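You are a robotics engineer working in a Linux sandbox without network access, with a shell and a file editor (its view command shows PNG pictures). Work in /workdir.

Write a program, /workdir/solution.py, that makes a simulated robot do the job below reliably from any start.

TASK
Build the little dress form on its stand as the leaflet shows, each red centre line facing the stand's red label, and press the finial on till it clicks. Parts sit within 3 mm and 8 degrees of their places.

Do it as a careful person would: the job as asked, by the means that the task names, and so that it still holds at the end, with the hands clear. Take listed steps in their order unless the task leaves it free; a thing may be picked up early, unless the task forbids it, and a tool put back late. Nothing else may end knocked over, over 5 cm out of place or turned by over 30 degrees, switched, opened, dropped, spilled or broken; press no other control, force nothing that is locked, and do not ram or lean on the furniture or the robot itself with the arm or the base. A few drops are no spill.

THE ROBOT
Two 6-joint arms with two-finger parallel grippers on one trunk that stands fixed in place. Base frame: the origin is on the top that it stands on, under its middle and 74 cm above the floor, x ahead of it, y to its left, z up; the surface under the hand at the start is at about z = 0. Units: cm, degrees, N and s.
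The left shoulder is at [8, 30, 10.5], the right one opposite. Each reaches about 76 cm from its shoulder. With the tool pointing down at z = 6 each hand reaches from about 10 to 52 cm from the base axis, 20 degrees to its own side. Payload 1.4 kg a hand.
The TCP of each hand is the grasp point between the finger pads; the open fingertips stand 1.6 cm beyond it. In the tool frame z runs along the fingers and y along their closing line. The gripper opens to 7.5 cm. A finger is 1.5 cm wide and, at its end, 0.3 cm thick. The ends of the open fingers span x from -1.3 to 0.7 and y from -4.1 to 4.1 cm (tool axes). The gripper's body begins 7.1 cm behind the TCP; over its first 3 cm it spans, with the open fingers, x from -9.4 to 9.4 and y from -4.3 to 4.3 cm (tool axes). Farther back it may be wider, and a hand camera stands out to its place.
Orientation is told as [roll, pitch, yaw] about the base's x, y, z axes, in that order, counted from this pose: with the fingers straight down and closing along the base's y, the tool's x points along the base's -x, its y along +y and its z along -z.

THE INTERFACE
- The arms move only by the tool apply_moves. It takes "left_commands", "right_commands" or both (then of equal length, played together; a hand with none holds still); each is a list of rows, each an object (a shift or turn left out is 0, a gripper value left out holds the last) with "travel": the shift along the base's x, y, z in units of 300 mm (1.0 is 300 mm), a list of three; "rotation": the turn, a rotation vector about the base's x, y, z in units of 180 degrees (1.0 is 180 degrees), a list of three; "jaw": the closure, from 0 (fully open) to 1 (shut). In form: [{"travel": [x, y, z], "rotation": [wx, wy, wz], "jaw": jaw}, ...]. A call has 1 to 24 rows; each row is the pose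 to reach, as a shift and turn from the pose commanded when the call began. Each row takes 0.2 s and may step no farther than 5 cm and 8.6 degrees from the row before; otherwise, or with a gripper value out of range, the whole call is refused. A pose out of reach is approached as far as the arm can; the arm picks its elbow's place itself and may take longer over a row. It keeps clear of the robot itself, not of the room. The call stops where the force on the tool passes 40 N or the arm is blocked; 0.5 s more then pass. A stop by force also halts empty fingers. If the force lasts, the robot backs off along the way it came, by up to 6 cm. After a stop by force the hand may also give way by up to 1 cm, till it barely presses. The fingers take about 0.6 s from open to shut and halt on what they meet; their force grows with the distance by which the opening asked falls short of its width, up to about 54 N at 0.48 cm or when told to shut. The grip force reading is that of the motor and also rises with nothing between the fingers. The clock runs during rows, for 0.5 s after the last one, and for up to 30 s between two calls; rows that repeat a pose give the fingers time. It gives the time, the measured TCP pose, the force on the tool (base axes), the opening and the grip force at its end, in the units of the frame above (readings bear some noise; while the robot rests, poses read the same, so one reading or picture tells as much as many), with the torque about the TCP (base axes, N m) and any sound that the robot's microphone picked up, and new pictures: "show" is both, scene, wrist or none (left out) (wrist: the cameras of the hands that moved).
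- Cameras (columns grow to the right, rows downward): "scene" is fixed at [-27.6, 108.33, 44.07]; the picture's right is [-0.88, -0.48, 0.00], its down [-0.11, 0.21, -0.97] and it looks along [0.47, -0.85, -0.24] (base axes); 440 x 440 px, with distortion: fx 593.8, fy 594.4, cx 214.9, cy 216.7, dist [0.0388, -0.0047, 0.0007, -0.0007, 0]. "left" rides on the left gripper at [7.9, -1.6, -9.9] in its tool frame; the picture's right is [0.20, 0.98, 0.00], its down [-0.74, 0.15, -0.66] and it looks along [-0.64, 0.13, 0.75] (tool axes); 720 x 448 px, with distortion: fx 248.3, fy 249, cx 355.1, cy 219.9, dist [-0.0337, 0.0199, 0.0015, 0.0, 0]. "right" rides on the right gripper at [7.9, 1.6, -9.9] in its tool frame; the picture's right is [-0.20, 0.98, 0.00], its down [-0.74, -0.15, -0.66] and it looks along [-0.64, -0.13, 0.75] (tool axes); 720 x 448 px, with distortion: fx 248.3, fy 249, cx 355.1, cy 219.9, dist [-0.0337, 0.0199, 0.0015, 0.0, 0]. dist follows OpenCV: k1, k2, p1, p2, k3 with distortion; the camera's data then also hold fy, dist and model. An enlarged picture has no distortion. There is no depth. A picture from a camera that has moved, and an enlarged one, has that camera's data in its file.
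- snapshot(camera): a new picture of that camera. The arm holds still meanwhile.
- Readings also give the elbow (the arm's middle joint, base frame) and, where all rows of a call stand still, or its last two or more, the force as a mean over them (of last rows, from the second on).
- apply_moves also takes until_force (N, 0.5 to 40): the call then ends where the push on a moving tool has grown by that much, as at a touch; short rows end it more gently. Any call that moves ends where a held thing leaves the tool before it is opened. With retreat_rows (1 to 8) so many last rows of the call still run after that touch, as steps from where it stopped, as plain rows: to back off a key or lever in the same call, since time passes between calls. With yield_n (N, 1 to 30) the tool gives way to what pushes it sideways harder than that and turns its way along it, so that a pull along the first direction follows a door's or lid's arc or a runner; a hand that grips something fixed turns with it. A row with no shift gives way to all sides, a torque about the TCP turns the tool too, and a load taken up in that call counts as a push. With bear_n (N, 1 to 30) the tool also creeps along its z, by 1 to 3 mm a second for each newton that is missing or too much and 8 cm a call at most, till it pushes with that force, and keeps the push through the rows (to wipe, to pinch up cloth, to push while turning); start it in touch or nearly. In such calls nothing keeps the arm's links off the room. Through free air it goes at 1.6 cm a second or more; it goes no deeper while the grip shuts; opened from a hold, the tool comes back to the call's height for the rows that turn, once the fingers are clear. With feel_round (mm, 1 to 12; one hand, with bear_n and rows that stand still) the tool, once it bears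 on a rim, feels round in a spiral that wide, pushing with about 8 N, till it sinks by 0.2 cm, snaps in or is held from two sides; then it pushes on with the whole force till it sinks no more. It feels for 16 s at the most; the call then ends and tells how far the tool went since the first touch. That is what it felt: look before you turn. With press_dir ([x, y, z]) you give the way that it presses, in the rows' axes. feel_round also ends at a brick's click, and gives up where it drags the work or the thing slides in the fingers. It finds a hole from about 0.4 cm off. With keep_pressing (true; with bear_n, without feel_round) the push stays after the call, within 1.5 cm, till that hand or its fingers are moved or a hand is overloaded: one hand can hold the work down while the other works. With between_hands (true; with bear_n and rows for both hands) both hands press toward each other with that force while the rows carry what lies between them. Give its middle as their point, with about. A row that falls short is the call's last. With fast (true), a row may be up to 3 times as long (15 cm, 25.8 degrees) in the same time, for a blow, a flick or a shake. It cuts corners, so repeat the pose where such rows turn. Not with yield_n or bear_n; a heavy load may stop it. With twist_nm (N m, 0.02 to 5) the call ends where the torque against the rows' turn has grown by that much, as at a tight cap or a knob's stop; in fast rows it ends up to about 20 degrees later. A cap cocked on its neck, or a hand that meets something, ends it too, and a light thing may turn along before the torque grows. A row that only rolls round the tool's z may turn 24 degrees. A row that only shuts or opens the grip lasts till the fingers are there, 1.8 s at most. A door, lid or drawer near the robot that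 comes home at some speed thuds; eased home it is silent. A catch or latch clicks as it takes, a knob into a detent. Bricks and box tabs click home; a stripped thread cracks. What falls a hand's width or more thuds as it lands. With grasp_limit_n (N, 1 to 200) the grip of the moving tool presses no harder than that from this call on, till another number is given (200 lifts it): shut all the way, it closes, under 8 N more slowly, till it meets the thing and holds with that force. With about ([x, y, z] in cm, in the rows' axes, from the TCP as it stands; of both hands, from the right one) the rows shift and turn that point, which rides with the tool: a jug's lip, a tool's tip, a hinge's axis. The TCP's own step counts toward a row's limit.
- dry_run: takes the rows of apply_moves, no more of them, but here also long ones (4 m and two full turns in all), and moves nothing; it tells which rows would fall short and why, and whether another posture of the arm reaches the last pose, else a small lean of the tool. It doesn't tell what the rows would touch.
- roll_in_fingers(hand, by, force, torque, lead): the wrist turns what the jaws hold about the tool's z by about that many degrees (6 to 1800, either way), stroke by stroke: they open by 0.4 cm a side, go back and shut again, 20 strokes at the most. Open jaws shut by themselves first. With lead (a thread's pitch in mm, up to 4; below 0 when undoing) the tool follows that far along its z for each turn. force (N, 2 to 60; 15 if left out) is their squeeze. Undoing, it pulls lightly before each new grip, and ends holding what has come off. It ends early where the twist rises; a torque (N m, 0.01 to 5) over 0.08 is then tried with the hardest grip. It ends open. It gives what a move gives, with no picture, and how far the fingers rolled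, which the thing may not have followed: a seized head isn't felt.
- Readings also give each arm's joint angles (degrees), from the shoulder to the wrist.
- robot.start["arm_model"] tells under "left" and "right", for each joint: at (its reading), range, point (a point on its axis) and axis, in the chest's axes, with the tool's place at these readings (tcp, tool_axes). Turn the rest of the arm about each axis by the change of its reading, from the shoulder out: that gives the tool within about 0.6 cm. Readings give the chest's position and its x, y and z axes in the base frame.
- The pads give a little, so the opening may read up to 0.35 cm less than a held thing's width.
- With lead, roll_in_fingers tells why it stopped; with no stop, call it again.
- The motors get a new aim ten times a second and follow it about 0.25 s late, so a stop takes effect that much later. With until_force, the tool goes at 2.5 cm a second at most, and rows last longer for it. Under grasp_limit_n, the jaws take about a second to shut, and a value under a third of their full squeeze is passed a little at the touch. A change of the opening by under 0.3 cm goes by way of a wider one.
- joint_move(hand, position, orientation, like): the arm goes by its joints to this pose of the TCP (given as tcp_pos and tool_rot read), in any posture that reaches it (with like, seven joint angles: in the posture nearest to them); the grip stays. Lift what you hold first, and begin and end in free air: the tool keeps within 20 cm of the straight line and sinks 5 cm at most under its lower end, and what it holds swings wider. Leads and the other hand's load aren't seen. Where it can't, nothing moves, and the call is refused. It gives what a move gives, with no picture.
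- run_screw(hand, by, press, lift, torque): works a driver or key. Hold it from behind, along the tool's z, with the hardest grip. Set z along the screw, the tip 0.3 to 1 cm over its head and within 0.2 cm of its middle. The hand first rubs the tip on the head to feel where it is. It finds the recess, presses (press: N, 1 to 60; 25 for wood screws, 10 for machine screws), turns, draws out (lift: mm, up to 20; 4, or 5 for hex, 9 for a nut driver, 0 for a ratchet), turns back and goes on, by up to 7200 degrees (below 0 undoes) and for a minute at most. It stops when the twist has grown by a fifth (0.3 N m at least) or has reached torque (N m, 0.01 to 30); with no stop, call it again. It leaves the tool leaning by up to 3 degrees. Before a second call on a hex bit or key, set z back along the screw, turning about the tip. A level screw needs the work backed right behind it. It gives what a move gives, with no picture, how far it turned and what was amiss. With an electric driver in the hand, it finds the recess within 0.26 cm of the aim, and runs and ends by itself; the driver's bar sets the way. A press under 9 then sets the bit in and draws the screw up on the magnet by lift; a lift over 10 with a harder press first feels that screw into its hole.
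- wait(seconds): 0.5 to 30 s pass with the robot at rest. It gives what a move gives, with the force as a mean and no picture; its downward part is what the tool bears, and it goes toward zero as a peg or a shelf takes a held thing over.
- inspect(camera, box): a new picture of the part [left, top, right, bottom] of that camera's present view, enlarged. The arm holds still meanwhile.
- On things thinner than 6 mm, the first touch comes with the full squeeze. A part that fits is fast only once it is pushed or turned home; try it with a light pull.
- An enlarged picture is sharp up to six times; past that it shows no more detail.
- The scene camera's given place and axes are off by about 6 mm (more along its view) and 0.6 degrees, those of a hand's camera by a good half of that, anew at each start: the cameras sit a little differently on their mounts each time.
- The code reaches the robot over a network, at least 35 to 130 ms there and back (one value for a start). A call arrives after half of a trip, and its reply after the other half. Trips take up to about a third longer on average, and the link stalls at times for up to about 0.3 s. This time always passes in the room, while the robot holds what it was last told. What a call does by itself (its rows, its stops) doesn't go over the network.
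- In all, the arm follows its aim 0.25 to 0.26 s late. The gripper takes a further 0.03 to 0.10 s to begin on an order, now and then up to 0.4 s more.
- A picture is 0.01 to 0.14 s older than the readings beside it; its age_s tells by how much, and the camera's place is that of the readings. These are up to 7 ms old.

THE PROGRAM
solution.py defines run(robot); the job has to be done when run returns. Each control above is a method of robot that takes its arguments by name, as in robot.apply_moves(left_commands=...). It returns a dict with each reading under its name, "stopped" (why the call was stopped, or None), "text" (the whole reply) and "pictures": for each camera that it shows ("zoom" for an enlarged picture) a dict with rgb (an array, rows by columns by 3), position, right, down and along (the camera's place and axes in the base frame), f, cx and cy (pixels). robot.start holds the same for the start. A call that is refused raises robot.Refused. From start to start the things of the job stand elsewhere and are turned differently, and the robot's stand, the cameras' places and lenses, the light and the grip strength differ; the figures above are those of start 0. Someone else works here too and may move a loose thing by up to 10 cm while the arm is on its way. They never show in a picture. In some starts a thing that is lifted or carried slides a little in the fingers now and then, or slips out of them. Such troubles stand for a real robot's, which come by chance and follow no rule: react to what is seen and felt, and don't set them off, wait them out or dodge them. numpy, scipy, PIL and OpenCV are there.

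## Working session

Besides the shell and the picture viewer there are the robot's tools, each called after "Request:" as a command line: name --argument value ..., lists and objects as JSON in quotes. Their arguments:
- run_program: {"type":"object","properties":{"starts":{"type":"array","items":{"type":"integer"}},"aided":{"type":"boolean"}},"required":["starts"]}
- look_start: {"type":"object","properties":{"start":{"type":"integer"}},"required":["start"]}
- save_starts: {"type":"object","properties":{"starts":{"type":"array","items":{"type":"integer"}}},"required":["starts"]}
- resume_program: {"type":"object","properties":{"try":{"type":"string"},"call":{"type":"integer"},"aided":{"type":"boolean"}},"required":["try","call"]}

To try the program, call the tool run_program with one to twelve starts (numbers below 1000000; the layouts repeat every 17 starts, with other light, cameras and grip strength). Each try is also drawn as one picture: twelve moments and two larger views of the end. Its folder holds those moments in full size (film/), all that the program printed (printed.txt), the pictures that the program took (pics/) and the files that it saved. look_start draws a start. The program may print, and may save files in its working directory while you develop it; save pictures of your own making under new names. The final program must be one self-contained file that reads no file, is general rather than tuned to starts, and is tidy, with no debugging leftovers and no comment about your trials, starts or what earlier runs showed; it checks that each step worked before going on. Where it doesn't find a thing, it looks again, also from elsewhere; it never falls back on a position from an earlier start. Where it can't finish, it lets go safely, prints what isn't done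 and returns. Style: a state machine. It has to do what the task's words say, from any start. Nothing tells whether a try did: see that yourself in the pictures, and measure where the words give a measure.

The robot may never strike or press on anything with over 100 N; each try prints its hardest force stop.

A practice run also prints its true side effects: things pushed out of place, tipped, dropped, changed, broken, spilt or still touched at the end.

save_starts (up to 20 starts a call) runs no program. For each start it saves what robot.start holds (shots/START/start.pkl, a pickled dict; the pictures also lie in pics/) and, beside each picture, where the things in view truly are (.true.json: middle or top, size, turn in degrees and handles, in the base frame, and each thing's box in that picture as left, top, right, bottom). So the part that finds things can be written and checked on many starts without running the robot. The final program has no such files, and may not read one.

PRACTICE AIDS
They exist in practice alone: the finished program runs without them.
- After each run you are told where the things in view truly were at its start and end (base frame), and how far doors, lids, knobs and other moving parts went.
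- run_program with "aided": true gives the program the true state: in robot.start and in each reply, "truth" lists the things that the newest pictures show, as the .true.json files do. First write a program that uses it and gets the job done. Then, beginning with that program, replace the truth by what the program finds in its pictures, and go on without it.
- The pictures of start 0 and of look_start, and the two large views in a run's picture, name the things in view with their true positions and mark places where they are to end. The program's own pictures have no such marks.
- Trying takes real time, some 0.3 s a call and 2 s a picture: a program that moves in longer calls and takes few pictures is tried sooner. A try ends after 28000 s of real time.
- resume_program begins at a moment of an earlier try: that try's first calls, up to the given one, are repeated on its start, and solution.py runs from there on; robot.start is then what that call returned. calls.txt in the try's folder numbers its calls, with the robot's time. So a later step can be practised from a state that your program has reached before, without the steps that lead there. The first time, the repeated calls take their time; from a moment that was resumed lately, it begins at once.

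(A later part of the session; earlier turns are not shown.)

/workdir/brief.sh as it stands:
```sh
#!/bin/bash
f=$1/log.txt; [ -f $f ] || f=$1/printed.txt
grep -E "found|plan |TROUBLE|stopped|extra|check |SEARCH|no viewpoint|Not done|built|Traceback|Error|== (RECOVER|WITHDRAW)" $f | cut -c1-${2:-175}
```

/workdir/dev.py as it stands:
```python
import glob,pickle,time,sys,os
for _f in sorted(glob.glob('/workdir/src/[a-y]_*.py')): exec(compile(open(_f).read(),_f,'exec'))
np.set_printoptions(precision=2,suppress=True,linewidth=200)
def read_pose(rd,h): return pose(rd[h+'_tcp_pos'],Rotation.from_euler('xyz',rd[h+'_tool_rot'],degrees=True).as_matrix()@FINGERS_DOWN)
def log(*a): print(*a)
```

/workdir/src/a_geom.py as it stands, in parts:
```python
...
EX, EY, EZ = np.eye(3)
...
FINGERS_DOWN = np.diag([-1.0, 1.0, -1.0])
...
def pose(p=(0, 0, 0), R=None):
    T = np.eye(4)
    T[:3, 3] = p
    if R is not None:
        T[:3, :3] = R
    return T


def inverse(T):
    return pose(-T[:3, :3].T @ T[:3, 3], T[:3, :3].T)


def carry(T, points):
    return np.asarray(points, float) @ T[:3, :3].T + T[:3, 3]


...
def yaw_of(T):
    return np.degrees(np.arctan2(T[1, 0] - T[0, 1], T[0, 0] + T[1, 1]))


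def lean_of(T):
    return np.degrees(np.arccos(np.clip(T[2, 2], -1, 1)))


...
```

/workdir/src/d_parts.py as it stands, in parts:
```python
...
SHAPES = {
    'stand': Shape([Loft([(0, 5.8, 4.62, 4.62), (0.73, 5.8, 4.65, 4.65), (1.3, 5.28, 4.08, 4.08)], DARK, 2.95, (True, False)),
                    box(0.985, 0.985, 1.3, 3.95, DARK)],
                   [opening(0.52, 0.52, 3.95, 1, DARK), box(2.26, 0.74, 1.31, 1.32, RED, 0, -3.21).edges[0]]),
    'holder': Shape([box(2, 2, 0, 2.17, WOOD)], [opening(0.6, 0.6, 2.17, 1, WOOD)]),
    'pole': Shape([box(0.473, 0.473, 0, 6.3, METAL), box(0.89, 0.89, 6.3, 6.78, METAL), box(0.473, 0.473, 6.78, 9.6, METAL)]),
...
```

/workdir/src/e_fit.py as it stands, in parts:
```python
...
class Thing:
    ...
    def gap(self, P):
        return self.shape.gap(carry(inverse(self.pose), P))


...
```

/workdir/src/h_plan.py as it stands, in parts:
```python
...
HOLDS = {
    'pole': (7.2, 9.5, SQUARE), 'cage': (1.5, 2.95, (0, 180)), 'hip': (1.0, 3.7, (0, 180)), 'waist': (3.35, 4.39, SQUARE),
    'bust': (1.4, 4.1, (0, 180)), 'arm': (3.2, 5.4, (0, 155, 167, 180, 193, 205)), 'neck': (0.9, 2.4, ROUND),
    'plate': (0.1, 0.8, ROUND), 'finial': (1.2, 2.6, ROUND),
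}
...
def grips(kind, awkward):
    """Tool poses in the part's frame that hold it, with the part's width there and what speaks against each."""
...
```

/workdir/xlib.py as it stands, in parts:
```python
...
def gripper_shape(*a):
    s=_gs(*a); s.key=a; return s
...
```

```bash
cd /workdir; export OMP_NUM_THREADS=1; (timeout 560 python t25.py 0 1 2 3 4 5 6 7 8 > off1.txt 2>&1 &) ; timeout 560 python t25.py 9 10 11 12 13 14 15 16 > off2.txt 2>&1; sleep 20; tail -n 40 off1.txt off2.txt
```

```text
==> off1.txt <==
   second arm 99 left grip yaw -167 tilt 45 w 2.6 FINAL [31.6  14.37 17.79] yaw 90.0 lean 0.0 118.6
   neck 4 left grip yaw 60 tilt 10 w 2.7 stage [31.6 33.   0.6] yaw -40.0 lean 0.0 120.7
   neck 99 left grip yaw 45 tilt 40 w 2.6 FINAL [31.6   8.   25.67] yaw -90.0 lean 0.0 122.8
   plate 4 left grip yaw -75 tilt 45 w 3.0 FINAL [31.6   8.   28.08] yaw 30.0 lean 0.0 124.0
   finial 4 right grip yaw -15 tilt 50 w 2.2 FINAL [31.6   8.   28.88] yaw 75.0 lean 0.0 126.5
The form is built and the finial has clicked.
   legs 18 clock 549 calls 362 cpu 29
--- layout 4
   pole 4 left grip yaw 90 tilt 15 w 0.9 FINAL [31.6   8.    1.99] yaw -90.0 lean 0.0 129.5
   cage 4 left grip yaw 180 tilt 20 w 5.4 FINAL [31.6   8.    6.59] yaw 90.0 lean 0.0 130.4
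   hip 4 right grip yaw 0 tilt 0 w 5.8 stage [26.6 -7.   0.6] yaw -40.0 lean 0.0 136.0
   hip 99 left grip yaw 0 tilt 20 w 5.8 FINAL [31.6   8.    9.57] yaw -90.0 lean 0.0 136.7
   waist 4 left grip yaw 180 tilt 5 w 1.2 stage [31.6 33.   0.6] yaw -80.0 lean 0.0 139.9
   waist 99 left grip yaw 90 tilt 35 w 2.4 FINAL [31.6  8.  15.2] yaw -90.0 lean 0.0 142.0
   bust 4 left grip yaw 0 tilt 50 w 5.9 FINAL [31.6   8.   18.42] yaw -90.0 lean 0.0 143.0
   first arm 4 right grip yaw 180 tilt 40 w 2.7 FINAL [31.6   1.63 17.79] yaw -90.0 lean 0.0 145.1
   second arm 4 left grip yaw -167 tilt 45 w 2.6 FINAL [31.6  14.37 17.79] yaw 90.0 lean 0.0 150.0
   neck 4 right grip yaw 150 tilt 45 w 2.6 FINAL [31.6   8.   25.67] yaw -90.0 lean 0.0 152.0
   plate 4 left grip yaw 45 tilt 45 w 3.0 FINAL [31.6   8.   28.08] yaw -90.0 lean 0.0 153.7
   finial 4 right grip yaw 0 tilt 50 w 2.3 FINAL [31.6   8.   28.88] yaw 60.0 lean 0.0 156.6
The form is built and the finial has clicked.
   legs 13 clock 435 calls 286 cpu 31
--- layout 5
   neck -inf left grip yaw 30 tilt 25 w 2.7 stage [31.6 18.   0.6] yaw -60.0 lean 0.0 160.6
   plate -inf right grip yaw 0 tilt 20 w 3.0 stage [ 46.6 -32.    0.6] yaw 0.0 lean 0.0 161.1
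   finial -inf right grip yaw -90 tilt 10 w 2.3 stage [ 26.6 -42.    0.6] yaw 60.0 lean 0.0 162.1
   pole 4 left grip yaw 90 tilt 30 w 0.9 FINAL [ 31.6  -12.     1.99] yaw 180.0 lean 0.0 162.7
   cage 4 left grip yaw 180 tilt 35 w 5.4 FINAL [ 31.6  -12.     6.59] yaw 90.0 lean 0.0 164.5
   hip 4 right grip yaw 180 tilt 10 w 5.8 FINAL [ 31.6  -12.     9.57] yaw -90.0 lean 0.0 166.4
   waist 4 right grip yaw 180 tilt 50 w 1.2 FINAL [ 31.6 -12.   15.2] yaw -90.0 lean 0.0 173.8
   bust 4 right grip yaw 180 tilt 10 w 5.9 stage [21.6  8.   0.6] yaw -100.0 lean 0.0 185.3
   bust 99 left grip yaw 0 tilt 50 w 5.9 FINAL [ 31.6  -12.    18.42] yaw -90.0 lean 0.0 189.6
   first arm 4 right grip yaw -165 tilt 90 w 2.5 stage [ 23.5  -35.06   1.77] yaw 107.4 lean 90.5 192.7
   first arm 99 right grip yaw 15 tilt 60 w 2.6 stage [26.6  8.   0.6] yaw -20.0 lean 0.0 205.7
   first arm 99 right grip yaw 155 tilt 40 w 2.4 FINAL [ 31.6  -18.37  17.79] yaw -90.0 lean 0.0 224.0
   second arm 4 left grip yaw 0 tilt 5 w 2.7 stage [21.6 13.   0.6] yaw 60.0 lean 0.0 229.7
   second arm 99 left grip yaw 180 tilt 40 w 2.7 FINAL [31.6  -5.63 17.79] yaw 90.0 lean 0.0 231.1
   neck 4 right grip yaw 120 tilt 40 w 2.7 FINAL [ 31.6  -12.    25.67] yaw -90.0 lean 0.0 233.0
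   plate 4 right grip yaw 0 tilt 45 w 3.0 FINAL [ 31.6  -12.    28.08] yaw 30.0 lean 0.0 234.5
   finial 4 right grip yaw -90 tilt 45 w 2.3 FINAL [ 31.6  -12.    28.88] yaw 120.0 lean 0.0 237.7
==> off2.txt <==
   finial 4 left grip yaw -75 tilt 45 w 2.2 FINAL [31.6   3.   28.88] yaw 30.0 lean 0.0 220.4
The form is built and the finial has clicked.
   legs 15 clock 468 calls 314 cpu 27
--- layout 15
   bust -inf left grip yaw 0 tilt 15 w 5.9 stage [36.6 18.   0.6] yaw -20.0 lean 0.0 224.5
   second arm -inf left grip yaw 0 tilt 10 w 2.7 stage [21.6 23.   0.6] yaw 60.0 lean 0.0 225.3
   plate -inf right grip yaw 75 tilt 10 w 3.0 stage [ 46.6 -17.    0.6] yaw 0.0 lean 0.0 225.8
   pole 4 left grip yaw 90 tilt 20 w 0.9 FINAL [31.6  -2.    1.99] yaw 180.0 lean 0.0 226.4
   cage 4 left grip yaw 0 tilt 20 w 5.4 FINAL [31.6  -2.    6.59] yaw -90.0 lean 0.0 227.7
   hip 4 right grip yaw 180 tilt 25 w 5.8 FINAL [31.6  -2.    9.57] yaw -90.0 lean 0.0 230.4
   waist 4 left grip yaw 90 tilt 45 w 2.4 FINAL [31.6 -2.  15.2] yaw -90.0 lean 0.0 232.0
   bust 4 left grip yaw 0 tilt 10 w 5.9 stage [36.6 23.   0.6] yaw -20.0 lean 0.0 233.3
   bust 99 left grip yaw 0 tilt 40 w 5.9 FINAL [31.6  -2.   18.42] yaw -90.0 lean 0.0 234.1
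   first arm 4 left grip yaw 180 tilt 15 w 2.7 stage [31.6 28.   0.6] yaw -120.0 lean 0.0 236.0
   first arm 99 right grip yaw 180 tilt 50 w 2.7 FINAL [31.6  -8.37 17.79] yaw -90.0 lean 0.0 241.2
   second arm 4 left grip yaw -167 tilt 35 w 2.6 FINAL [31.6   4.37 17.79] yaw 90.0 lean 0.0 247.7
   neck 4 right grip yaw 105 tilt 10 w 2.6 stage [ 36.6 -22.    0.6] yaw -120.0 lean 0.0 250.2
   neck 99 right grip yaw 135 tilt 40 w 2.7 FINAL [31.6  -2.   25.67] yaw -90.0 lean 0.0 258.7
   plate 4 right grip yaw 15 tilt 45 w 3.0 FINAL [31.6  -2.   28.08] yaw 30.0 lean 0.0 260.0
   finial 4 left grip yaw -120 tilt 50 w 2.2 FINAL [31.6  -2.   28.88] yaw 75.0 lean 0.0 262.7
The form is built and the finial has clicked.
   legs 17 clock 508 calls 344 cpu 41
--- layout 16
   invented hip
   pole 4 left grip yaw 90 tilt 15 w 0.9 FINAL [31.6   8.    1.99] yaw -90.0 lean 0.0 265.8
   cage 4 left grip yaw 180 tilt 15 w 5.4 FINAL [31.6   8.    6.59] yaw 90.0 lean 0.0 266.9
   hip 4 left grip yaw 0 tilt 20 w 5.8 FINAL [31.6   8.    9.57] yaw -90.0 lean 0.0 268.1
   waist 4 left grip yaw 90 tilt 35 w 2.4 FINAL [31.6  8.  15.2] yaw -90.0 lean 0.0 270.9
   bust 4 left grip yaw 180 tilt 10 w 5.9 stage [21.6 23.   0.6] yaw -120.0 lean 0.0 273.0
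   bust 99 right grip yaw 180 tilt 45 w 5.9 FINAL [31.6   8.   18.42] yaw -90.0 lean 0.0 273.8
   first arm 4 right grip yaw 0 tilt 5 w 2.7 stage [ 26.6 -17.    0.6] yaw 140.0 lean 0.0 276.7
   first arm 99 right grip yaw 180 tilt 40 w 2.7 FINAL [31.6   1.63 17.79] yaw -90.0 lean 0.0 278.0
   second arm 4 left grip yaw 0 tilt 10 w 2.7 stage [36.6 38.   0.6] yaw 120.0 lean 0.0 279.9
   second arm 99 left grip yaw -167 tilt 45 w 2.6 FINAL [31.6  14.37 17.79] yaw 90.0 lean 0.0 282.3
   neck 4 right grip yaw 165 tilt 50 w 2.7 FINAL [31.6   8.   25.67] yaw -90.0 lean 0.0 284.2
   plate 4 right grip yaw -45 tilt 10 w 3.0 stage [ 21.6 -17.    0.6] yaw 0.0 lean 0.0 286.7
   plate 99 left grip yaw -75 tilt 45 w 3.0 FINAL [31.6   8.   28.08] yaw 30.0 lean 0.0 288.2
   finial 4 left grip yaw -45 tilt 45 w 2.3 FINAL [31.6   8.   28.88] yaw 0.0 lean 0.0 295.5
The form is built and the finial has clicked.
   legs 15 clock 502 calls 319 cpu 33
```

```bash
cd /workdir; sleep 100; grep -hE "layout|hip|bust|TROUBLE|Not done|legs|Trace" off1.txt off2.txt | cut -c1-130
```

```text
--- layout 0
   hip 4 right grip yaw 180 tilt 15 w 5.8 FINAL [31.6  -2.    9.57] yaw -90.0 lean 0.0 6.2
   bust 4 left grip yaw 0 tilt 40 w 5.9 FINAL [31.6  -2.   18.42] yaw -90.0 lean 0.0 26.6
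   legs 12 clock 399 calls 268 cpu 42
--- layout 1
   bust -inf left grip yaw 90 tilt 60 w 1.3 stage [26.6 43.   0.6] yaw -60.0 lean 0.0 44.6
   hip 4 right grip yaw 180 tilt 45 w 5.8 FINAL [31.6  18.    9.57] yaw -90.0 lean 0.0 56.1
   bust 4 left grip yaw 90 tilt 50 w 1.3 FINAL [31.6  18.   18.42] yaw -90.0 lean 0.0 60.9
   legs 14 clock 453 calls 309 cpu 32
--- layout 2
   hip 4 right grip yaw 180 tilt 30 w 5.8 FINAL [31.6   8.    9.57] yaw -90.0 lean 0.0 80.7
   bust 4 left grip yaw 0 tilt 40 w 5.9 FINAL [31.6   8.   18.42] yaw -90.0 lean 0.0 84.1
   legs 13 clock 438 calls 285 cpu 25
--- layout 3
   hip 4 right grip yaw 180 tilt 30 w 5.8 FINAL [31.6   8.    9.57] yaw -90.0 lean 0.0 106.4
   bust 4 left grip yaw 0 tilt 10 w 5.9 stage [ 21.6 -12.    0.6] yaw -80.0 lean 0.0 110.0
   bust 99 right grip yaw 180 tilt 45 w 5.9 FINAL [31.6   8.   18.42] yaw -90.0 lean 0.0 111.3
   legs 18 clock 549 calls 362 cpu 29
--- layout 4
   hip 4 right grip yaw 0 tilt 0 w 5.8 stage [26.6 -7.   0.6] yaw -40.0 lean 0.0 136.0
   hip 99 left grip yaw 0 tilt 20 w 5.8 FINAL [31.6   8.    9.57] yaw -90.0 lean 0.0 136.7
   bust 4 left grip yaw 0 tilt 50 w 5.9 FINAL [31.6   8.   18.42] yaw -90.0 lean 0.0 143.0
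   legs 13 clock 435 calls 286 cpu 31
--- layout 5
   hip 4 right grip yaw 180 tilt 10 w 5.8 FINAL [ 31.6  -12.     9.57] yaw -90.0 lean 0.0 166.4
   bust 4 right grip yaw 180 tilt 10 w 5.9 stage [21.6  8.   0.6] yaw -100.0 lean 0.0 185.3
   bust 99 left grip yaw 0 tilt 50 w 5.9 FINAL [ 31.6  -12.    18.42] yaw -90.0 lean 0.0 189.6
   legs 18 clock 564 calls 365 cpu 82
--- layout 6
   hip 4 right grip yaw 180 tilt 30 w 5.8 FINAL [31.6   8.    9.57] yaw -90.0 lean 0.0 247.5
   bust 4 left grip yaw 0 tilt 50 w 5.9 FINAL [31.6   8.   18.42] yaw -90.0 lean 0.0 250.6
   legs 14 clock 451 calls 300 cpu 31
--- layout 7
   hip 4 right grip yaw 180 tilt 25 w 5.8 FINAL [31.6   3.    9.57] yaw -90.0 lean 0.0 278.0
   bust 4 right grip yaw 180 tilt 50 w 5.9 FINAL [31.6   3.   18.42] yaw -90.0 lean 0.0 281.2
   legs 16 clock 512 calls 335 cpu 35
--- layout 8
   hip 4 right grip yaw 0 tilt 10 w 5.8 stage [ 26.6 -27.    0.6] yaw -100.0 lean 0.0 315.3
   hip 99 right grip yaw 180 tilt 25 w 5.8 FINAL [31.6   3.    9.57] yaw -90.0 lean 0.0 316.9
   bust 4 right grip yaw 180 tilt 45 w 5.9 FINAL [31.6   3.   18.42] yaw -90.0 lean 0.0 320.5
   legs 15 clock 458 calls 311 cpu 27
--- layout 9
   hip 4 right grip yaw 180 tilt 20 w 5.8 FINAL [31.6  -2.    9.57] yaw -90.0 lean 0.0 16.1
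   bust 4 left grip yaw 180 tilt 10 w 5.9 stage [21.6 28.   0.6] yaw -100.0 lean 0.0 20.7
   bust 99 right grip yaw 180 tilt 50 w 5.9 FINAL [31.6  -2.   18.42] yaw -90.0 lean 0.0 21.6
   legs 15 clock 478 calls 315 cpu 38
--- layout 10
   hip 4 right grip yaw 180 tilt 20 w 5.8 FINAL [31.6  -2.    9.57] yaw -90.0 lean 0.0 49.3
   bust 4 left grip yaw 180 tilt 15 w 5.9 stage [26.6 23.   0.6] yaw -120.0 lean 0.0 57.2
   bust 99 right grip yaw 180 tilt 45 w 5.9 FINAL [31.6  -2.   18.42] yaw -90.0 lean 0.0 58.0
   legs 16 clock 494 calls 330 cpu 37
--- layout 11
   hip 4 right grip yaw 180 tilt 30 w 5.8 FINAL [31.6   8.    9.57] yaw -90.0 lean 0.0 81.6
   bust 4 left grip yaw 0 tilt 50 w 5.9 FINAL [31.6   8.   18.42] yaw -90.0 lean 0.0 87.0
   legs 15 clock 481 calls 316 cpu 44
--- layout 12
   hip 4 right grip yaw 0 tilt 10 w 5.8 FINAL [ 31.6  -12.     9.57] yaw -90.0 lean 0.0 124.5
   bust 4 left grip yaw 0 tilt 50 w 5.9 FINAL [ 31.6  -12.    18.42] yaw -90.0 lean 0.0 128.2
   legs 14 clock 486 calls 311 cpu 42
--- layout 13
   hip 4 right grip yaw 0 tilt 10 w 5.8 stage [ 26.6 -32.    0.6] yaw 100.0 lean 0.0 168.5
   hip 99 right grip yaw 180 tilt 20 w 5.8 FINAL [31.6  -2.    9.57] yaw -90.0 lean 0.0 169.1
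   bust 4 left grip yaw 180 tilt 20 w 5.9 stage [36.6 28.   0.6] yaw 80.0 lean 0.0 175.2
   bust 99 left grip yaw 0 tilt 40 w 5.9 FINAL [31.6  -2.   18.42] yaw -90.0 lean 0.0 176.0
   legs 19 clock 583 calls 377 cpu 36
--- layout 14
   hip 4 right grip yaw 180 tilt 25 w 5.8 FINAL [31.6   3.    9.57] yaw -90.0 lean 0.0 203.8
   bust 4 left grip yaw 180 tilt 10 w 5.9 stage [21.6 18.   0.6] yaw -120.0 lean 0.0 206.7
   bust 99 right grip yaw 180 tilt 40 w 5.9 FINAL [31.6   3.   18.42] yaw -90.0 lean 0.0 207.6
   legs 15 clock 468 calls 314 cpu 27
--- layout 15
   bust -inf left grip yaw 0 tilt 15 w 5.9 stage [36.6 18.   0.6] yaw -20.0 lean 0.0 224.5
   hip 4 right grip yaw 180 tilt 25 w 5.8 FINAL [31.6  -2.    9.57] yaw -90.0 lean 0.0 230.4
   bust 4 left grip yaw 0 tilt 10 w 5.9 stage [36.6 23.   0.6] yaw -20.0 lean 0.0 233.3
   bust 99 left grip yaw 0 tilt 40 w 5.9 FINAL [31.6  -2.   18.42] yaw -90.0 lean 0.0 234.1
   legs 17 clock 508 calls 344 cpu 41
--- layout 16
   invented hip
   hip 4 left grip yaw 0 tilt 20 w 5.8 FINAL [31.6   8.    9.57] yaw -90.0 lean 0.0 268.1
   bust 4 left grip yaw 180 tilt 10 w 5.9 stage [21.6 23.   0.6] yaw -120.0 lean 0.0 273.0
   bust 99 right grip yaw 180 tilt 45 w 5.9 FINAL [31.6   8.   18.42] yaw -90.0 lean 0.0 273.8
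   legs 15 clock 502 calls 319 cpu 33
```

```bash
cd /workdir; ls runs/034_start1015/*.pkl | tr '\n' ' ' | sed 's#runs/034_start1015/##g'; echo; ./brief.sh runs/034_start1015 | head -70; cat xlib.py e7.py
```

```text
calls.pkl finder_0040.pkl finder_0066.pkl finder_0079.pkl finder_0104.pkl finder_0127.pkl finder_0423.pkl finder_0453.pkl finder_0470.pkl finder_0486.pkl finder_0502.pkl start.pkl state_0082_CHOOSE.pkl state_0082_SEARCH.pkl state_0127_CHOOSE.pkl state_0153_CHOOSE.pkl state_0205_CHOOSE.pkl state_0256_CHOOSE.pkl state_0283_CHOOSE.pkl state_0327_CHOOSE.pkl state_0376_CHOOSE.pkl state_0390_RECOVER.pkl state_0391_CHOOSE.pkl state_0409_RECOVER.pkl state_0410_SEARCH.pkl state_0423_CHOOSE.pkl state_0437_RECOVER.pkl state_0442_SEARCH.pkl state_0458_CHOOSE.pkl state_0458_RECOVER.pkl state_0459_CHOOSE.pkl state_0459_SEARCH.pkl state_0474_CHOOSE.pkl state_0474_RECOVER.pkl state_0475_CHOOSE.pkl state_0475_SEARCH.pkl state_0490_CHOOSE.pkl state_0490_RECOVER.pkl state_0491_CHOOSE.pkl state_0491_SEARCH.pkl state_0506_CHOOSE.pkl state_0506_RECOVER.pkl state_0507_CHOOSE.pkl 
   found stand stand [ 31.86 -11.84   0.71] yaw -91.0 lean 0.8
   found holder holder [46.07  0.98  0.61] yaw -0.4 lean 0.6
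   found hip hip [ 32.37 -47.73   0.32] yaw 7.4 lean 7.5
   found bust bust [48.63 15.17  0.6 ] yaw -84.6 lean 0.5
   found waist waist [30.41 22.71  0.52] yaw -86.5 lean 8.0
   found first arm arm [17.36 12.34  0.62] yaw -92.4 lean 0.1
   found neck neck [ 43.41 -13.15   0.59] yaw 153.2 lean 0.5
   found finial finial [ 8.17 -4.08  0.04] yaw -7.0 lean 0.0
   found plate plate [ 46.83 -42.43   0.6 ] yaw -6.1 lean 1.2
   no viewpoint 0
   found pole pole [46.25  0.88  0.55] yaw 0.3 lean 1.2
   found second arm arm [  7.53 -12.74  -0.06] yaw 80.5 lean 0.1
   no viewpoint 0
   no viewpoint 0
== SEARCH None call 82 clock 189.1 real 456 cpu 58
   no viewpoint 0
   found cage cage [15.02 20.58  0.44] yaw 149.3 lean 5.5
   plan neck -inf right grip yaw 120 tilt 10 w 2.7 stage [ 36.65 -31.91   0.6 ] yaw -120.0 lean 0.0
   plan pole 4 left grip yaw 0 tilt 30 w 0.9 FINAL [ 31.88 -11.84   2.1 ] yaw -91.0 lean 0.8
   check pole [ 0.07 -0.01  0.74] pole [ 32.06 -11.72   2.02] yaw -90.7 lean 0.7
   plan cage 4 right grip yaw -12 tilt 40 w 5.6 FINAL [ 32.   -11.74   6.61] yaw 89.3 lean 0.7
   check cage [0.03 0.02 1.12] cage [ 31.92 -11.78   6.61] yaw -90.7 lean 0.2
   plan hip 4 right grip yaw 0 tilt 10 w 1.1 stage [ 26.59 -36.79   0.6 ] yaw -120.0 lean 0.0
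   plan hip 99 right grip yaw 90 tilt 20 w 2.4 FINAL [ 31.88 -11.76   9.57] yaw -89.6 lean 0.1
   check hip [0.01 0.06 1.35] hip [ 31.96 -11.89   9.58] yaw -90.5 lean 0.0
   plan waist 4 left grip yaw 0 tilt 45 w 1.1 FINAL [ 31.96 -11.88  15.21] yaw -90.5 lean 0.0
   check waist [ 0.02 -0.02  0.31] waist [ 32.02 -11.78  15.11] yaw -90.7 lean 0.0
   plan bust 4 left grip yaw 0 tilt 60 w 0.9 FINAL [ 32.02 -11.78  18.33] yaw -90.7 lean 0.0
TROUBLE Trouble('the fingers missed the bust')
== RECOVER bust call 390 clock 600.5 real 1603 cpu 89
   plan bust 4 right grip yaw 90 tilt 60 w 1.3 FINAL [ 32.02 -11.78  18.33] yaw -90.7 lean 0.0
   [409] extra {'stopped in row 3 (right hand)': 'the held thing left the tool; the commanded pose is now the measured one'}
   [409] stopped: stopped in row 3 (right hand): the held thing left the tool; the commanded pose is now the measured one
TROUBLE Trouble('the part has left the fingers')
== RECOVER bust call 409 clock 629.3 real 1649 cpu 91
== SEARCH bust call 410 clock 631.1 real 1652 cpu 91
   found bust bust [48.27 15.06  0.57] yaw -84.9 lean 0.7
   plan bust 4 right grip yaw 90 tilt 60 w 1.3 FINAL [ 32.02 -11.78  18.33] yaw -90.7 lean 0.0
   [437] extra {'heard': 'thud', 'stopped in row 19 (right hand)': 'the held thing left the tool; the commanded pose is now the measured one'}
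   [437] stopped: stopped in row 19 (right hand): the held thing left the tool; the commanded pose is now the measured one
TROUBLE Trouble('the part has left the fingers')
== RECOVER bust call 437 clock 683.4 real 1736 cpu 94
== SEARCH bust call 442 clock 687.8 real 1747 cpu 94
   found bust bust [37.28  2.9   4.93] yaw 43.3 lean 115.0
   plan bust 4 None
TROUBLE Trouble('there is no way to take the bust')
== RECOVER bust call 458 clock 722.9 real 1811 cpu 102
== SEARCH bust call 459 clock 725.1 real 1813 cpu 102
   found bust bust [37.29  2.9   4.93] yaw 43.4 lean 115.1
   plan bust 4 None
TROUBLE Trouble('there is no way to take the bust')
== RECOVER bust call 474 clock 746.2 real 1857 cpu 107
== SEARCH bust call 475 clock 748.4 real 1859 cpu 107
   found bust bust [37.29  2.9   4.93] yaw 43.3 lean 115.0
   plan bust 4 None
TROUBLE Trouble('there is no way to take the bust')
== RECOVER bust call 490 clock 770.0 real 1902 cpu 112
== SEARCH bust call 491 clock 772.2 real 1904 cpu 112
   found bust bust [37.29  2.9   4.93] yaw 43.3 lean 115.0
   plan bust 4 None
TROUBLE Trouble('there is no way to take the bust')
== RECOVER bust call 506 clock 793.4 real 1946 cpu 117
== WITHDRAW bust call 507 clock 795.6 real 1949 cpu 117
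Not done: bust, first arm, second arm, neck, plate, finial not in place (there is no way to take the bust).

import pickle,time,io,os
np.set_printoptions(precision=2,suppress=True,linewidth=200)
NAMES=dict(hip='hip',waist='waist',bust='bust',neck='neck s',arm='arm',plate='plate',finial='finial',pole='pole',stand='small form',cage='cage')
def tkind(t):
    for k,n in NAMES.items():
        if n in t['name']: return k
def truth_pose(kind,t):
    off=dict(arm=[.33,0,0],hip=[0,-.13,0],bust=[0,.22,0]).get(kind,[0,0,0])
    return pose(np.r_[t['centre'][:2],max(t['foot_top_z'][0],.6) if t['foot_top_z'][0]>.3 else 0]+rz(t['yaw'])@off,rz(t['yaw']))
_gs=gripper_shape
def gripper_shape(*a):
    s=_gs(*a); s.key=a; return s
def show(T): return '%s yaw %.1f lean %.1f'%(T[:3,3],yaw_of(T),lean_of(T))
KNOWN={'stopped','text','clock','chest position','chest axes','pictures','arm_model','truth'}|{h+'_'+k for h in HANDS for k in ('tcp_pos','tool_rot','force','wrist_torque','finger_gap','grasp_force','joint angles','elbow')}
CALLS=[]; T0=time.time()
class Counter:
    def __init__(self,robot,n=0): self.r=robot; self.n=n; self.start=robot.start; self.Refused=robot.Refused; self.last={}
    def __getattr__(self,name):
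        f=getattr(self.r,name)
        def g(**k):
            self.n+=1; t=time.time(); rep=f(**k); self.last=rep; CALLS.append((self.n,name,k,{x:v for x,v in rep.items() if x not in ('pictures','text','arm_model')},time.time()-t))
            extra=[x for x in rep if x not in KNOWN and not any(w in x for w in ('mean force','joints allow','taken','cx and cy','stops so far'))]
            if extra: print('   [%d] extra'%self.n,{x:rep[x] for x in extra})
            if rep.get('stopped'): print('   [%d] stopped:'%self.n,rep['stopped'])
            return rep
        return g
def unpack_lens(png,f,centre,dist,cast=0.0):
    return Lens(dict(rgb=cv2.imdecode(png,1),f=f[0],fy=f[1],cx=centre[0],cy=centre[1],dist=dist),cast)
def save(path,obj,robot=None):
    G={id(v):k for k,v in globals().items() if isinstance(v,type) and getattr(v,'__module__',None)==Thing.__module__}
    G.update({id(ROUND):'ROUND',id(SQUARE):'SQUARE'})
    S={id(v):k for k,v in SHAPES.items()}; J={id(v):k for k,v in STEPS.items()}
    class Pk(pickle.Pickler):
        def persistent_id(self,o):
            if robot is not None and o is robot: return ('robot',)
            if id(o) in G: return ('g',G[id(o)])
            if id(o) in S: return ('s',S[id(o)])
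            if id(o) in J: return ('j',J[id(o)])
            if isinstance(o,Shape) and hasattr(o,'key'): return ('k',o.key)
            if isinstance(o,Lens):
                if not hasattr(o,'png'): o.png=cv2.imencode('.png',o.rgb)[1]
                return ('l',(o.png,o.f,o.centre,o.distortion,o.cast))
    with open(path,'wb') as f: Pk(f).dump(obj)
def load(path,robot=None):
    lenses={}
    class Un(pickle.Unpickler):
        def persistent_load(self,p):
            if p[0]=='l':
                if id(p[1][0]) not in lenses: lenses[id(p[1][0])]=unpack_lens(*p[1])
                return lenses[id(p[1][0])]
            return robot if p[0]=='robot' else globals()[p[1]] if p[0]=='g' else SHAPES[p[1]] if p[0]=='s' else STEPS.get(p[1]) if p[0]=='j' else gripper_shape(*p[1])
    return Un(open(path,'rb')).load()
JOB=[None]; NPIC=[0]; PICS=True
def true_of(thing):
    rd=JOB[0].rig.readings if JOB[0] else {}
    c=[t for t in rd.get('truth') or [] if tkind(t)==thing.kind]; b=TRUEBOARD
    if not c or not b: return ''
    T=pose(b[0])@inverse(JOB[0].room.board)@thing.pose; P=carry(T,thing.shape.skin); m=(P.max(0)+P.min(0))/2 if is_lying(T) else carry(T,thing.shape.middle)
    t=min(c,key=lambda t:np.linalg.norm(t['centre']-m))
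    return ' TRUE d%s yaw %.0f tilt %.0f'%(m-t['centre'],t['yaw'],t['tilt'])+' (own yaw %.0f)'%yaw_of(T)
TRUEBOARD=[]
def overlay(shot,things,others=()):
    im=np.ascontiguousarray(shot.lens.rgb[...,::-1])
    for tr in trace_all(things,[shot],others,0.1):
        for u,s in zip(shot.project(tr.P),tr.support()):
            cv2.circle(im,(int(u[0]*16),int(u[1]*16)),14,(0,255,0) if s>.4 else (255,0,255),-1,cv2.LINE_AA,4)
    return im
def fmt(x):
    if isinstance(x,Thing): return x.kind+' '+show(x.pose)+true_of(x)
    if isinstance(x,Leg): return '%s grip yaw %.0f tilt %.0f w %.1f %s %s'%(x.arm.hand,yaw_of(x.grip@pose(R=FINGERS_DOWN)),180-lean_of(x.grip),x.width,'FINAL' if x.final else 'stage',show(x.goal))
    return str(x)
def log(tag,*a):
    job=JOB[0]
    if tag=='STATE':
        job=JOB[0]=a[1]; r=job.rig.robot
        if not TRUEBOARD: TRUEBOARD.extend([t['centre'][:2]+[0] for t in r.start.get('truth') or [] if 'board' in t['name']][:1])
        print('==',a[0].name,job.name,'call',r.n,'clock',job.rig.readings.get('clock'),'real %.0f cpu %.0f'%(time.time()-T0,time.process_time()),flush=True)
        if PICS and a[0].name in ('CHOOSE','SEARCH','RECOVER','AUDIT'): save('state_%04d_%s.pkl'%(r.n,a[0].name),job,r)
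    elif tag=='TROUBLE':
        print(tag,repr(a[0]))
        if not isinstance(a[0],Trouble): import traceback; print(traceback.format_exc())
    elif tag.strip()=='refit':
        kind,s,trial,shots,others=a; NPIC[0]+=1; n=job.rig.robot.n if job else 0
        print(tag,s,'#%d'%n,fmt(trial[0]))
        if PICS:
            cv2.imwrite('fit_%04d_%s.jpg'%(n,kind),np.hstack([overlay(z,trial,others) for z in shots[:3]]),[cv2.IMWRITE_JPEG_QUALITY,80])
    else: print(tag,*map(fmt,a))
_identify=Eyes.identify
def identify(self,finder):
    r=self.rig.robot; save('finder_%04d.pkl'%r.n,(self,[m.shot for m in finder.maps],finder.cells),r); _identify(self,finder)
Eyes.identify=identify
def run(robot):
    robot=Counter(robot); pickle.dump(robot.start,open('start.pkl','wb')); job=Job(robot)
    import contextlib
    try:
        with open('log.txt','w',buffering=1) as f, contextlib.redirect_stdout(f): job.run()
    finally:
        pickle.dump(CALLS,open('calls.pkl','wb'))
    job.report()
```

```bash
cd /workdir; export OMP_NUM_THREADS=1; cat > t50.py <<'E'
exec(open('/workdir/dev.py').read())
np.set_printoptions(precision=2,suppress=True)
for kind,apex,opts in [('bust',2.75,[(1.4,4.1),(1.0,4.1),(0.8,4.4),(0.8,3.6)]),('hip',2.6,[(1.0,3.7),(0.7,3.7),(0.7,4.2)])]:
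  for lo,hi in opts:
    HOLDS[kind]=(lo,hi,(0,180)); grips.cache_clear(); print(kind,lo,hi)
    for g,w,d in grips(kind,False):
        tilt=round(180-lean_of(g))
        if abs(yaw_of(g@pose(R=FINGERS_DOWN)))<5 and tilt%10==0:
            p=carry(inverse(g),np.array([0,0,apex])); down=inverse(g)[:3,:3]@-EZ
            inside=lambda q:q[0]<0.6 and q[2]<1.6 and q[0]>-0.56-0.9*(1.6-q[2])
            s=next(s for s in np.arange(0,5,.05) if not inside(p+s*down))
            hand=gripper_shape('left',round(w+1.3,1),0.0,True)
            print('   tilt',tilt,'apex',p[[0,2]],'slide room %.2f'%s,'w %.2f'%w,'gap %.2f'%hand.gap(carry(inverse(g),SHAPES[kind].skin)).min())
E
python t50.py
```

```text
bust 1.4 4.1
   tilt 10 apex [-0.88  0.17] slide room 0.95 w 5.87 gap 0.67
   tilt 0 apex [-0.64  0.25] slide room 1.30 w 5.87 gap 0.68
   tilt 10 apex [-0.45  0.41] slide room 1.25 w 5.87 gap 0.69
   tilt 20 apex [-0.3   0.49] slide room 1.20 w 5.87 gap 0.69
   tilt 30 apex [-0.16  0.48] slide room 1.30 w 5.87 gap 0.69
   tilt 40 apex [-0.04  0.38] slide room 1.00 w 5.87 gap 0.69
   tilt 50 apex [0.05 0.15] slide room 0.75 w 5.87 gap 0.68
   tilt 60 apex [ 0.08 -0.2 ] slide room 0.65 w 5.87 gap 0.36
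bust 1.0 4.1
   tilt 10 apex [-0.99 -0.25] slide room 1.20 w 5.87 gap 0.25
   tilt 0 apex [-0.75 -0.15] slide room 1.55 w 5.87 gap 0.38
   tilt 10 apex [-0.58  0.03] slide room 1.60 w 5.87 gap 0.53
   tilt 20 apex [-0.44  0.12] slide room 1.60 w 5.87 gap 0.69
   tilt 30 apex [-0.32  0.11] slide room 1.75 w 5.87 gap 0.69
   tilt 40 apex [-0.23  0.01] slide room 1.30 w 5.87 gap 0.70
   tilt 50 apex [-0.16 -0.22] slide room 1.00 w 5.87 gap 0.50
   tilt 60 apex [-0.23 -0.47] slide room 1.00 w 5.87 gap 0.09
bust 0.8 4.4
   tilt 10 apex [-1.18 -0.49] slide room 1.20 w 5.87 gap 0.01
   tilt 0 apex [-0.9  -0.35] slide room 1.60 w 5.87 gap 0.18
   tilt 10 apex [-0.69 -0.15] slide room 1.80 w 5.87 gap 0.35
   tilt 20 apex [-0.51 -0.07] slide room 1.80 w 5.87 gap 0.57
   tilt 30 apex [-0.37 -0.09] slide room 1.95 w 5.87 gap 0.70
   tilt 40 apex [-0.26 -0.23] slide room 1.35 w 5.87 gap 0.68
   tilt 50 apex [-0.26 -0.41] slide room 1.15 w 5.87 gap 0.30
   tilt 60 apex [-0.37 -0.62] slide room 1.15 w 5.87 gap -0.06
bust 0.8 3.6
   tilt 10 apex [-0.82 -0.43] slide room 1.50 w 5.87 gap 0.07
   tilt 0 apex [-0.67 -0.35] slide room 1.85 w 5.87 gap 0.18
   tilt 10 apex [-0.57 -0.17] slide room 1.85 w 5.87 gap 0.33
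   tilt 20 apex [-0.5  -0.07] slide room 1.80 w 5.87 gap 0.57
   tilt 30 apex [-0.45 -0.05] slide room 1.90 w 5.87 gap 0.70
   tilt 40 apex [-0.42 -0.09] slide room 1.60 w 5.87 gap 0.69
   tilt 50 apex [-0.38 -0.26] slide room 1.30 w 5.87 gap 0.45
   tilt 60 apex [-0.43 -0.52] slide room 1.20 w 5.87 gap 0.04
hip 1.0 3.7
   tilt 10 apex [-0.84 -0.08] slide room 1.20 w 5.76 gap 0.65
   tilt 0 apex [-0.64  0.  ] slide room 1.55 w 5.78 gap 0.66
   tilt 10 apex [-0.49  0.17] slide room 1.50 w 5.78 gap 0.65
   tilt 20 apex [-0.38  0.25] slide room 1.45 w 5.78 gap 0.65
   tilt 30 apex [-0.28  0.26] slide room 1.55 w 5.78 gap 0.65
   tilt 40 apex [-0.2   0.18] slide room 1.25 w 5.78 gap 0.66
   tilt 50 apex [-0.14 -0.01] slide room 1.00 w 5.76 gap 0.66
   tilt 60 apex [-0.14 -0.32] slide room 0.90 w 5.76 gap 0.68
hip 0.7 3.7
   tilt 10 apex [-0.92 -0.39] slide room 1.40 w 5.78 gap 0.67
   tilt 0 apex [-0.73 -0.3 ] slide room 1.75 w 5.78 gap 0.66
   tilt 10 apex [-0.59 -0.12] slide room 1.75 w 5.78 gap 0.66
   tilt 20 apex [-0.49 -0.03] slide room 1.75 w 5.78 gap 0.66
   tilt 30 apex [-0.41 -0.01] slide room 1.90 w 5.78 gap 0.66
   tilt 40 apex [-0.34 -0.09] slide room 1.50 w 5.78 gap 0.67
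   tilt 50 apex [-0.3  -0.29] slide room 1.20 w 5.76 gap 0.67
   tilt 60 apex [-0.37 -0.53] slide room 1.15 w 5.76 gap 0.68
hip 0.7 4.2
   tilt 10 apex [-1.15 -0.43] slide room 1.20 w 5.76 gap 0.66
   tilt 0 apex [-0.87 -0.3 ] slide room 1.60 w 5.78 gap 0.66
   tilt 10 apex [-0.67 -0.11] slide room 1.75 w 5.78 gap 0.66
   tilt 20 apex [-0.49 -0.02] slide room 1.75 w 5.78 gap 0.66
   tilt 30 apex [-0.36 -0.04] slide room 1.90 w 5.78 gap 0.66
   tilt 40 apex [-0.25 -0.17] slide room 1.35 w 5.78 gap 0.67
   tilt 50 apex [-0.23 -0.37] slide room 1.10 w 5.76 gap 0.67
   tilt 60 apex [-0.33 -0.58] slide room 1.10 w 5.76 gap 0.69
```

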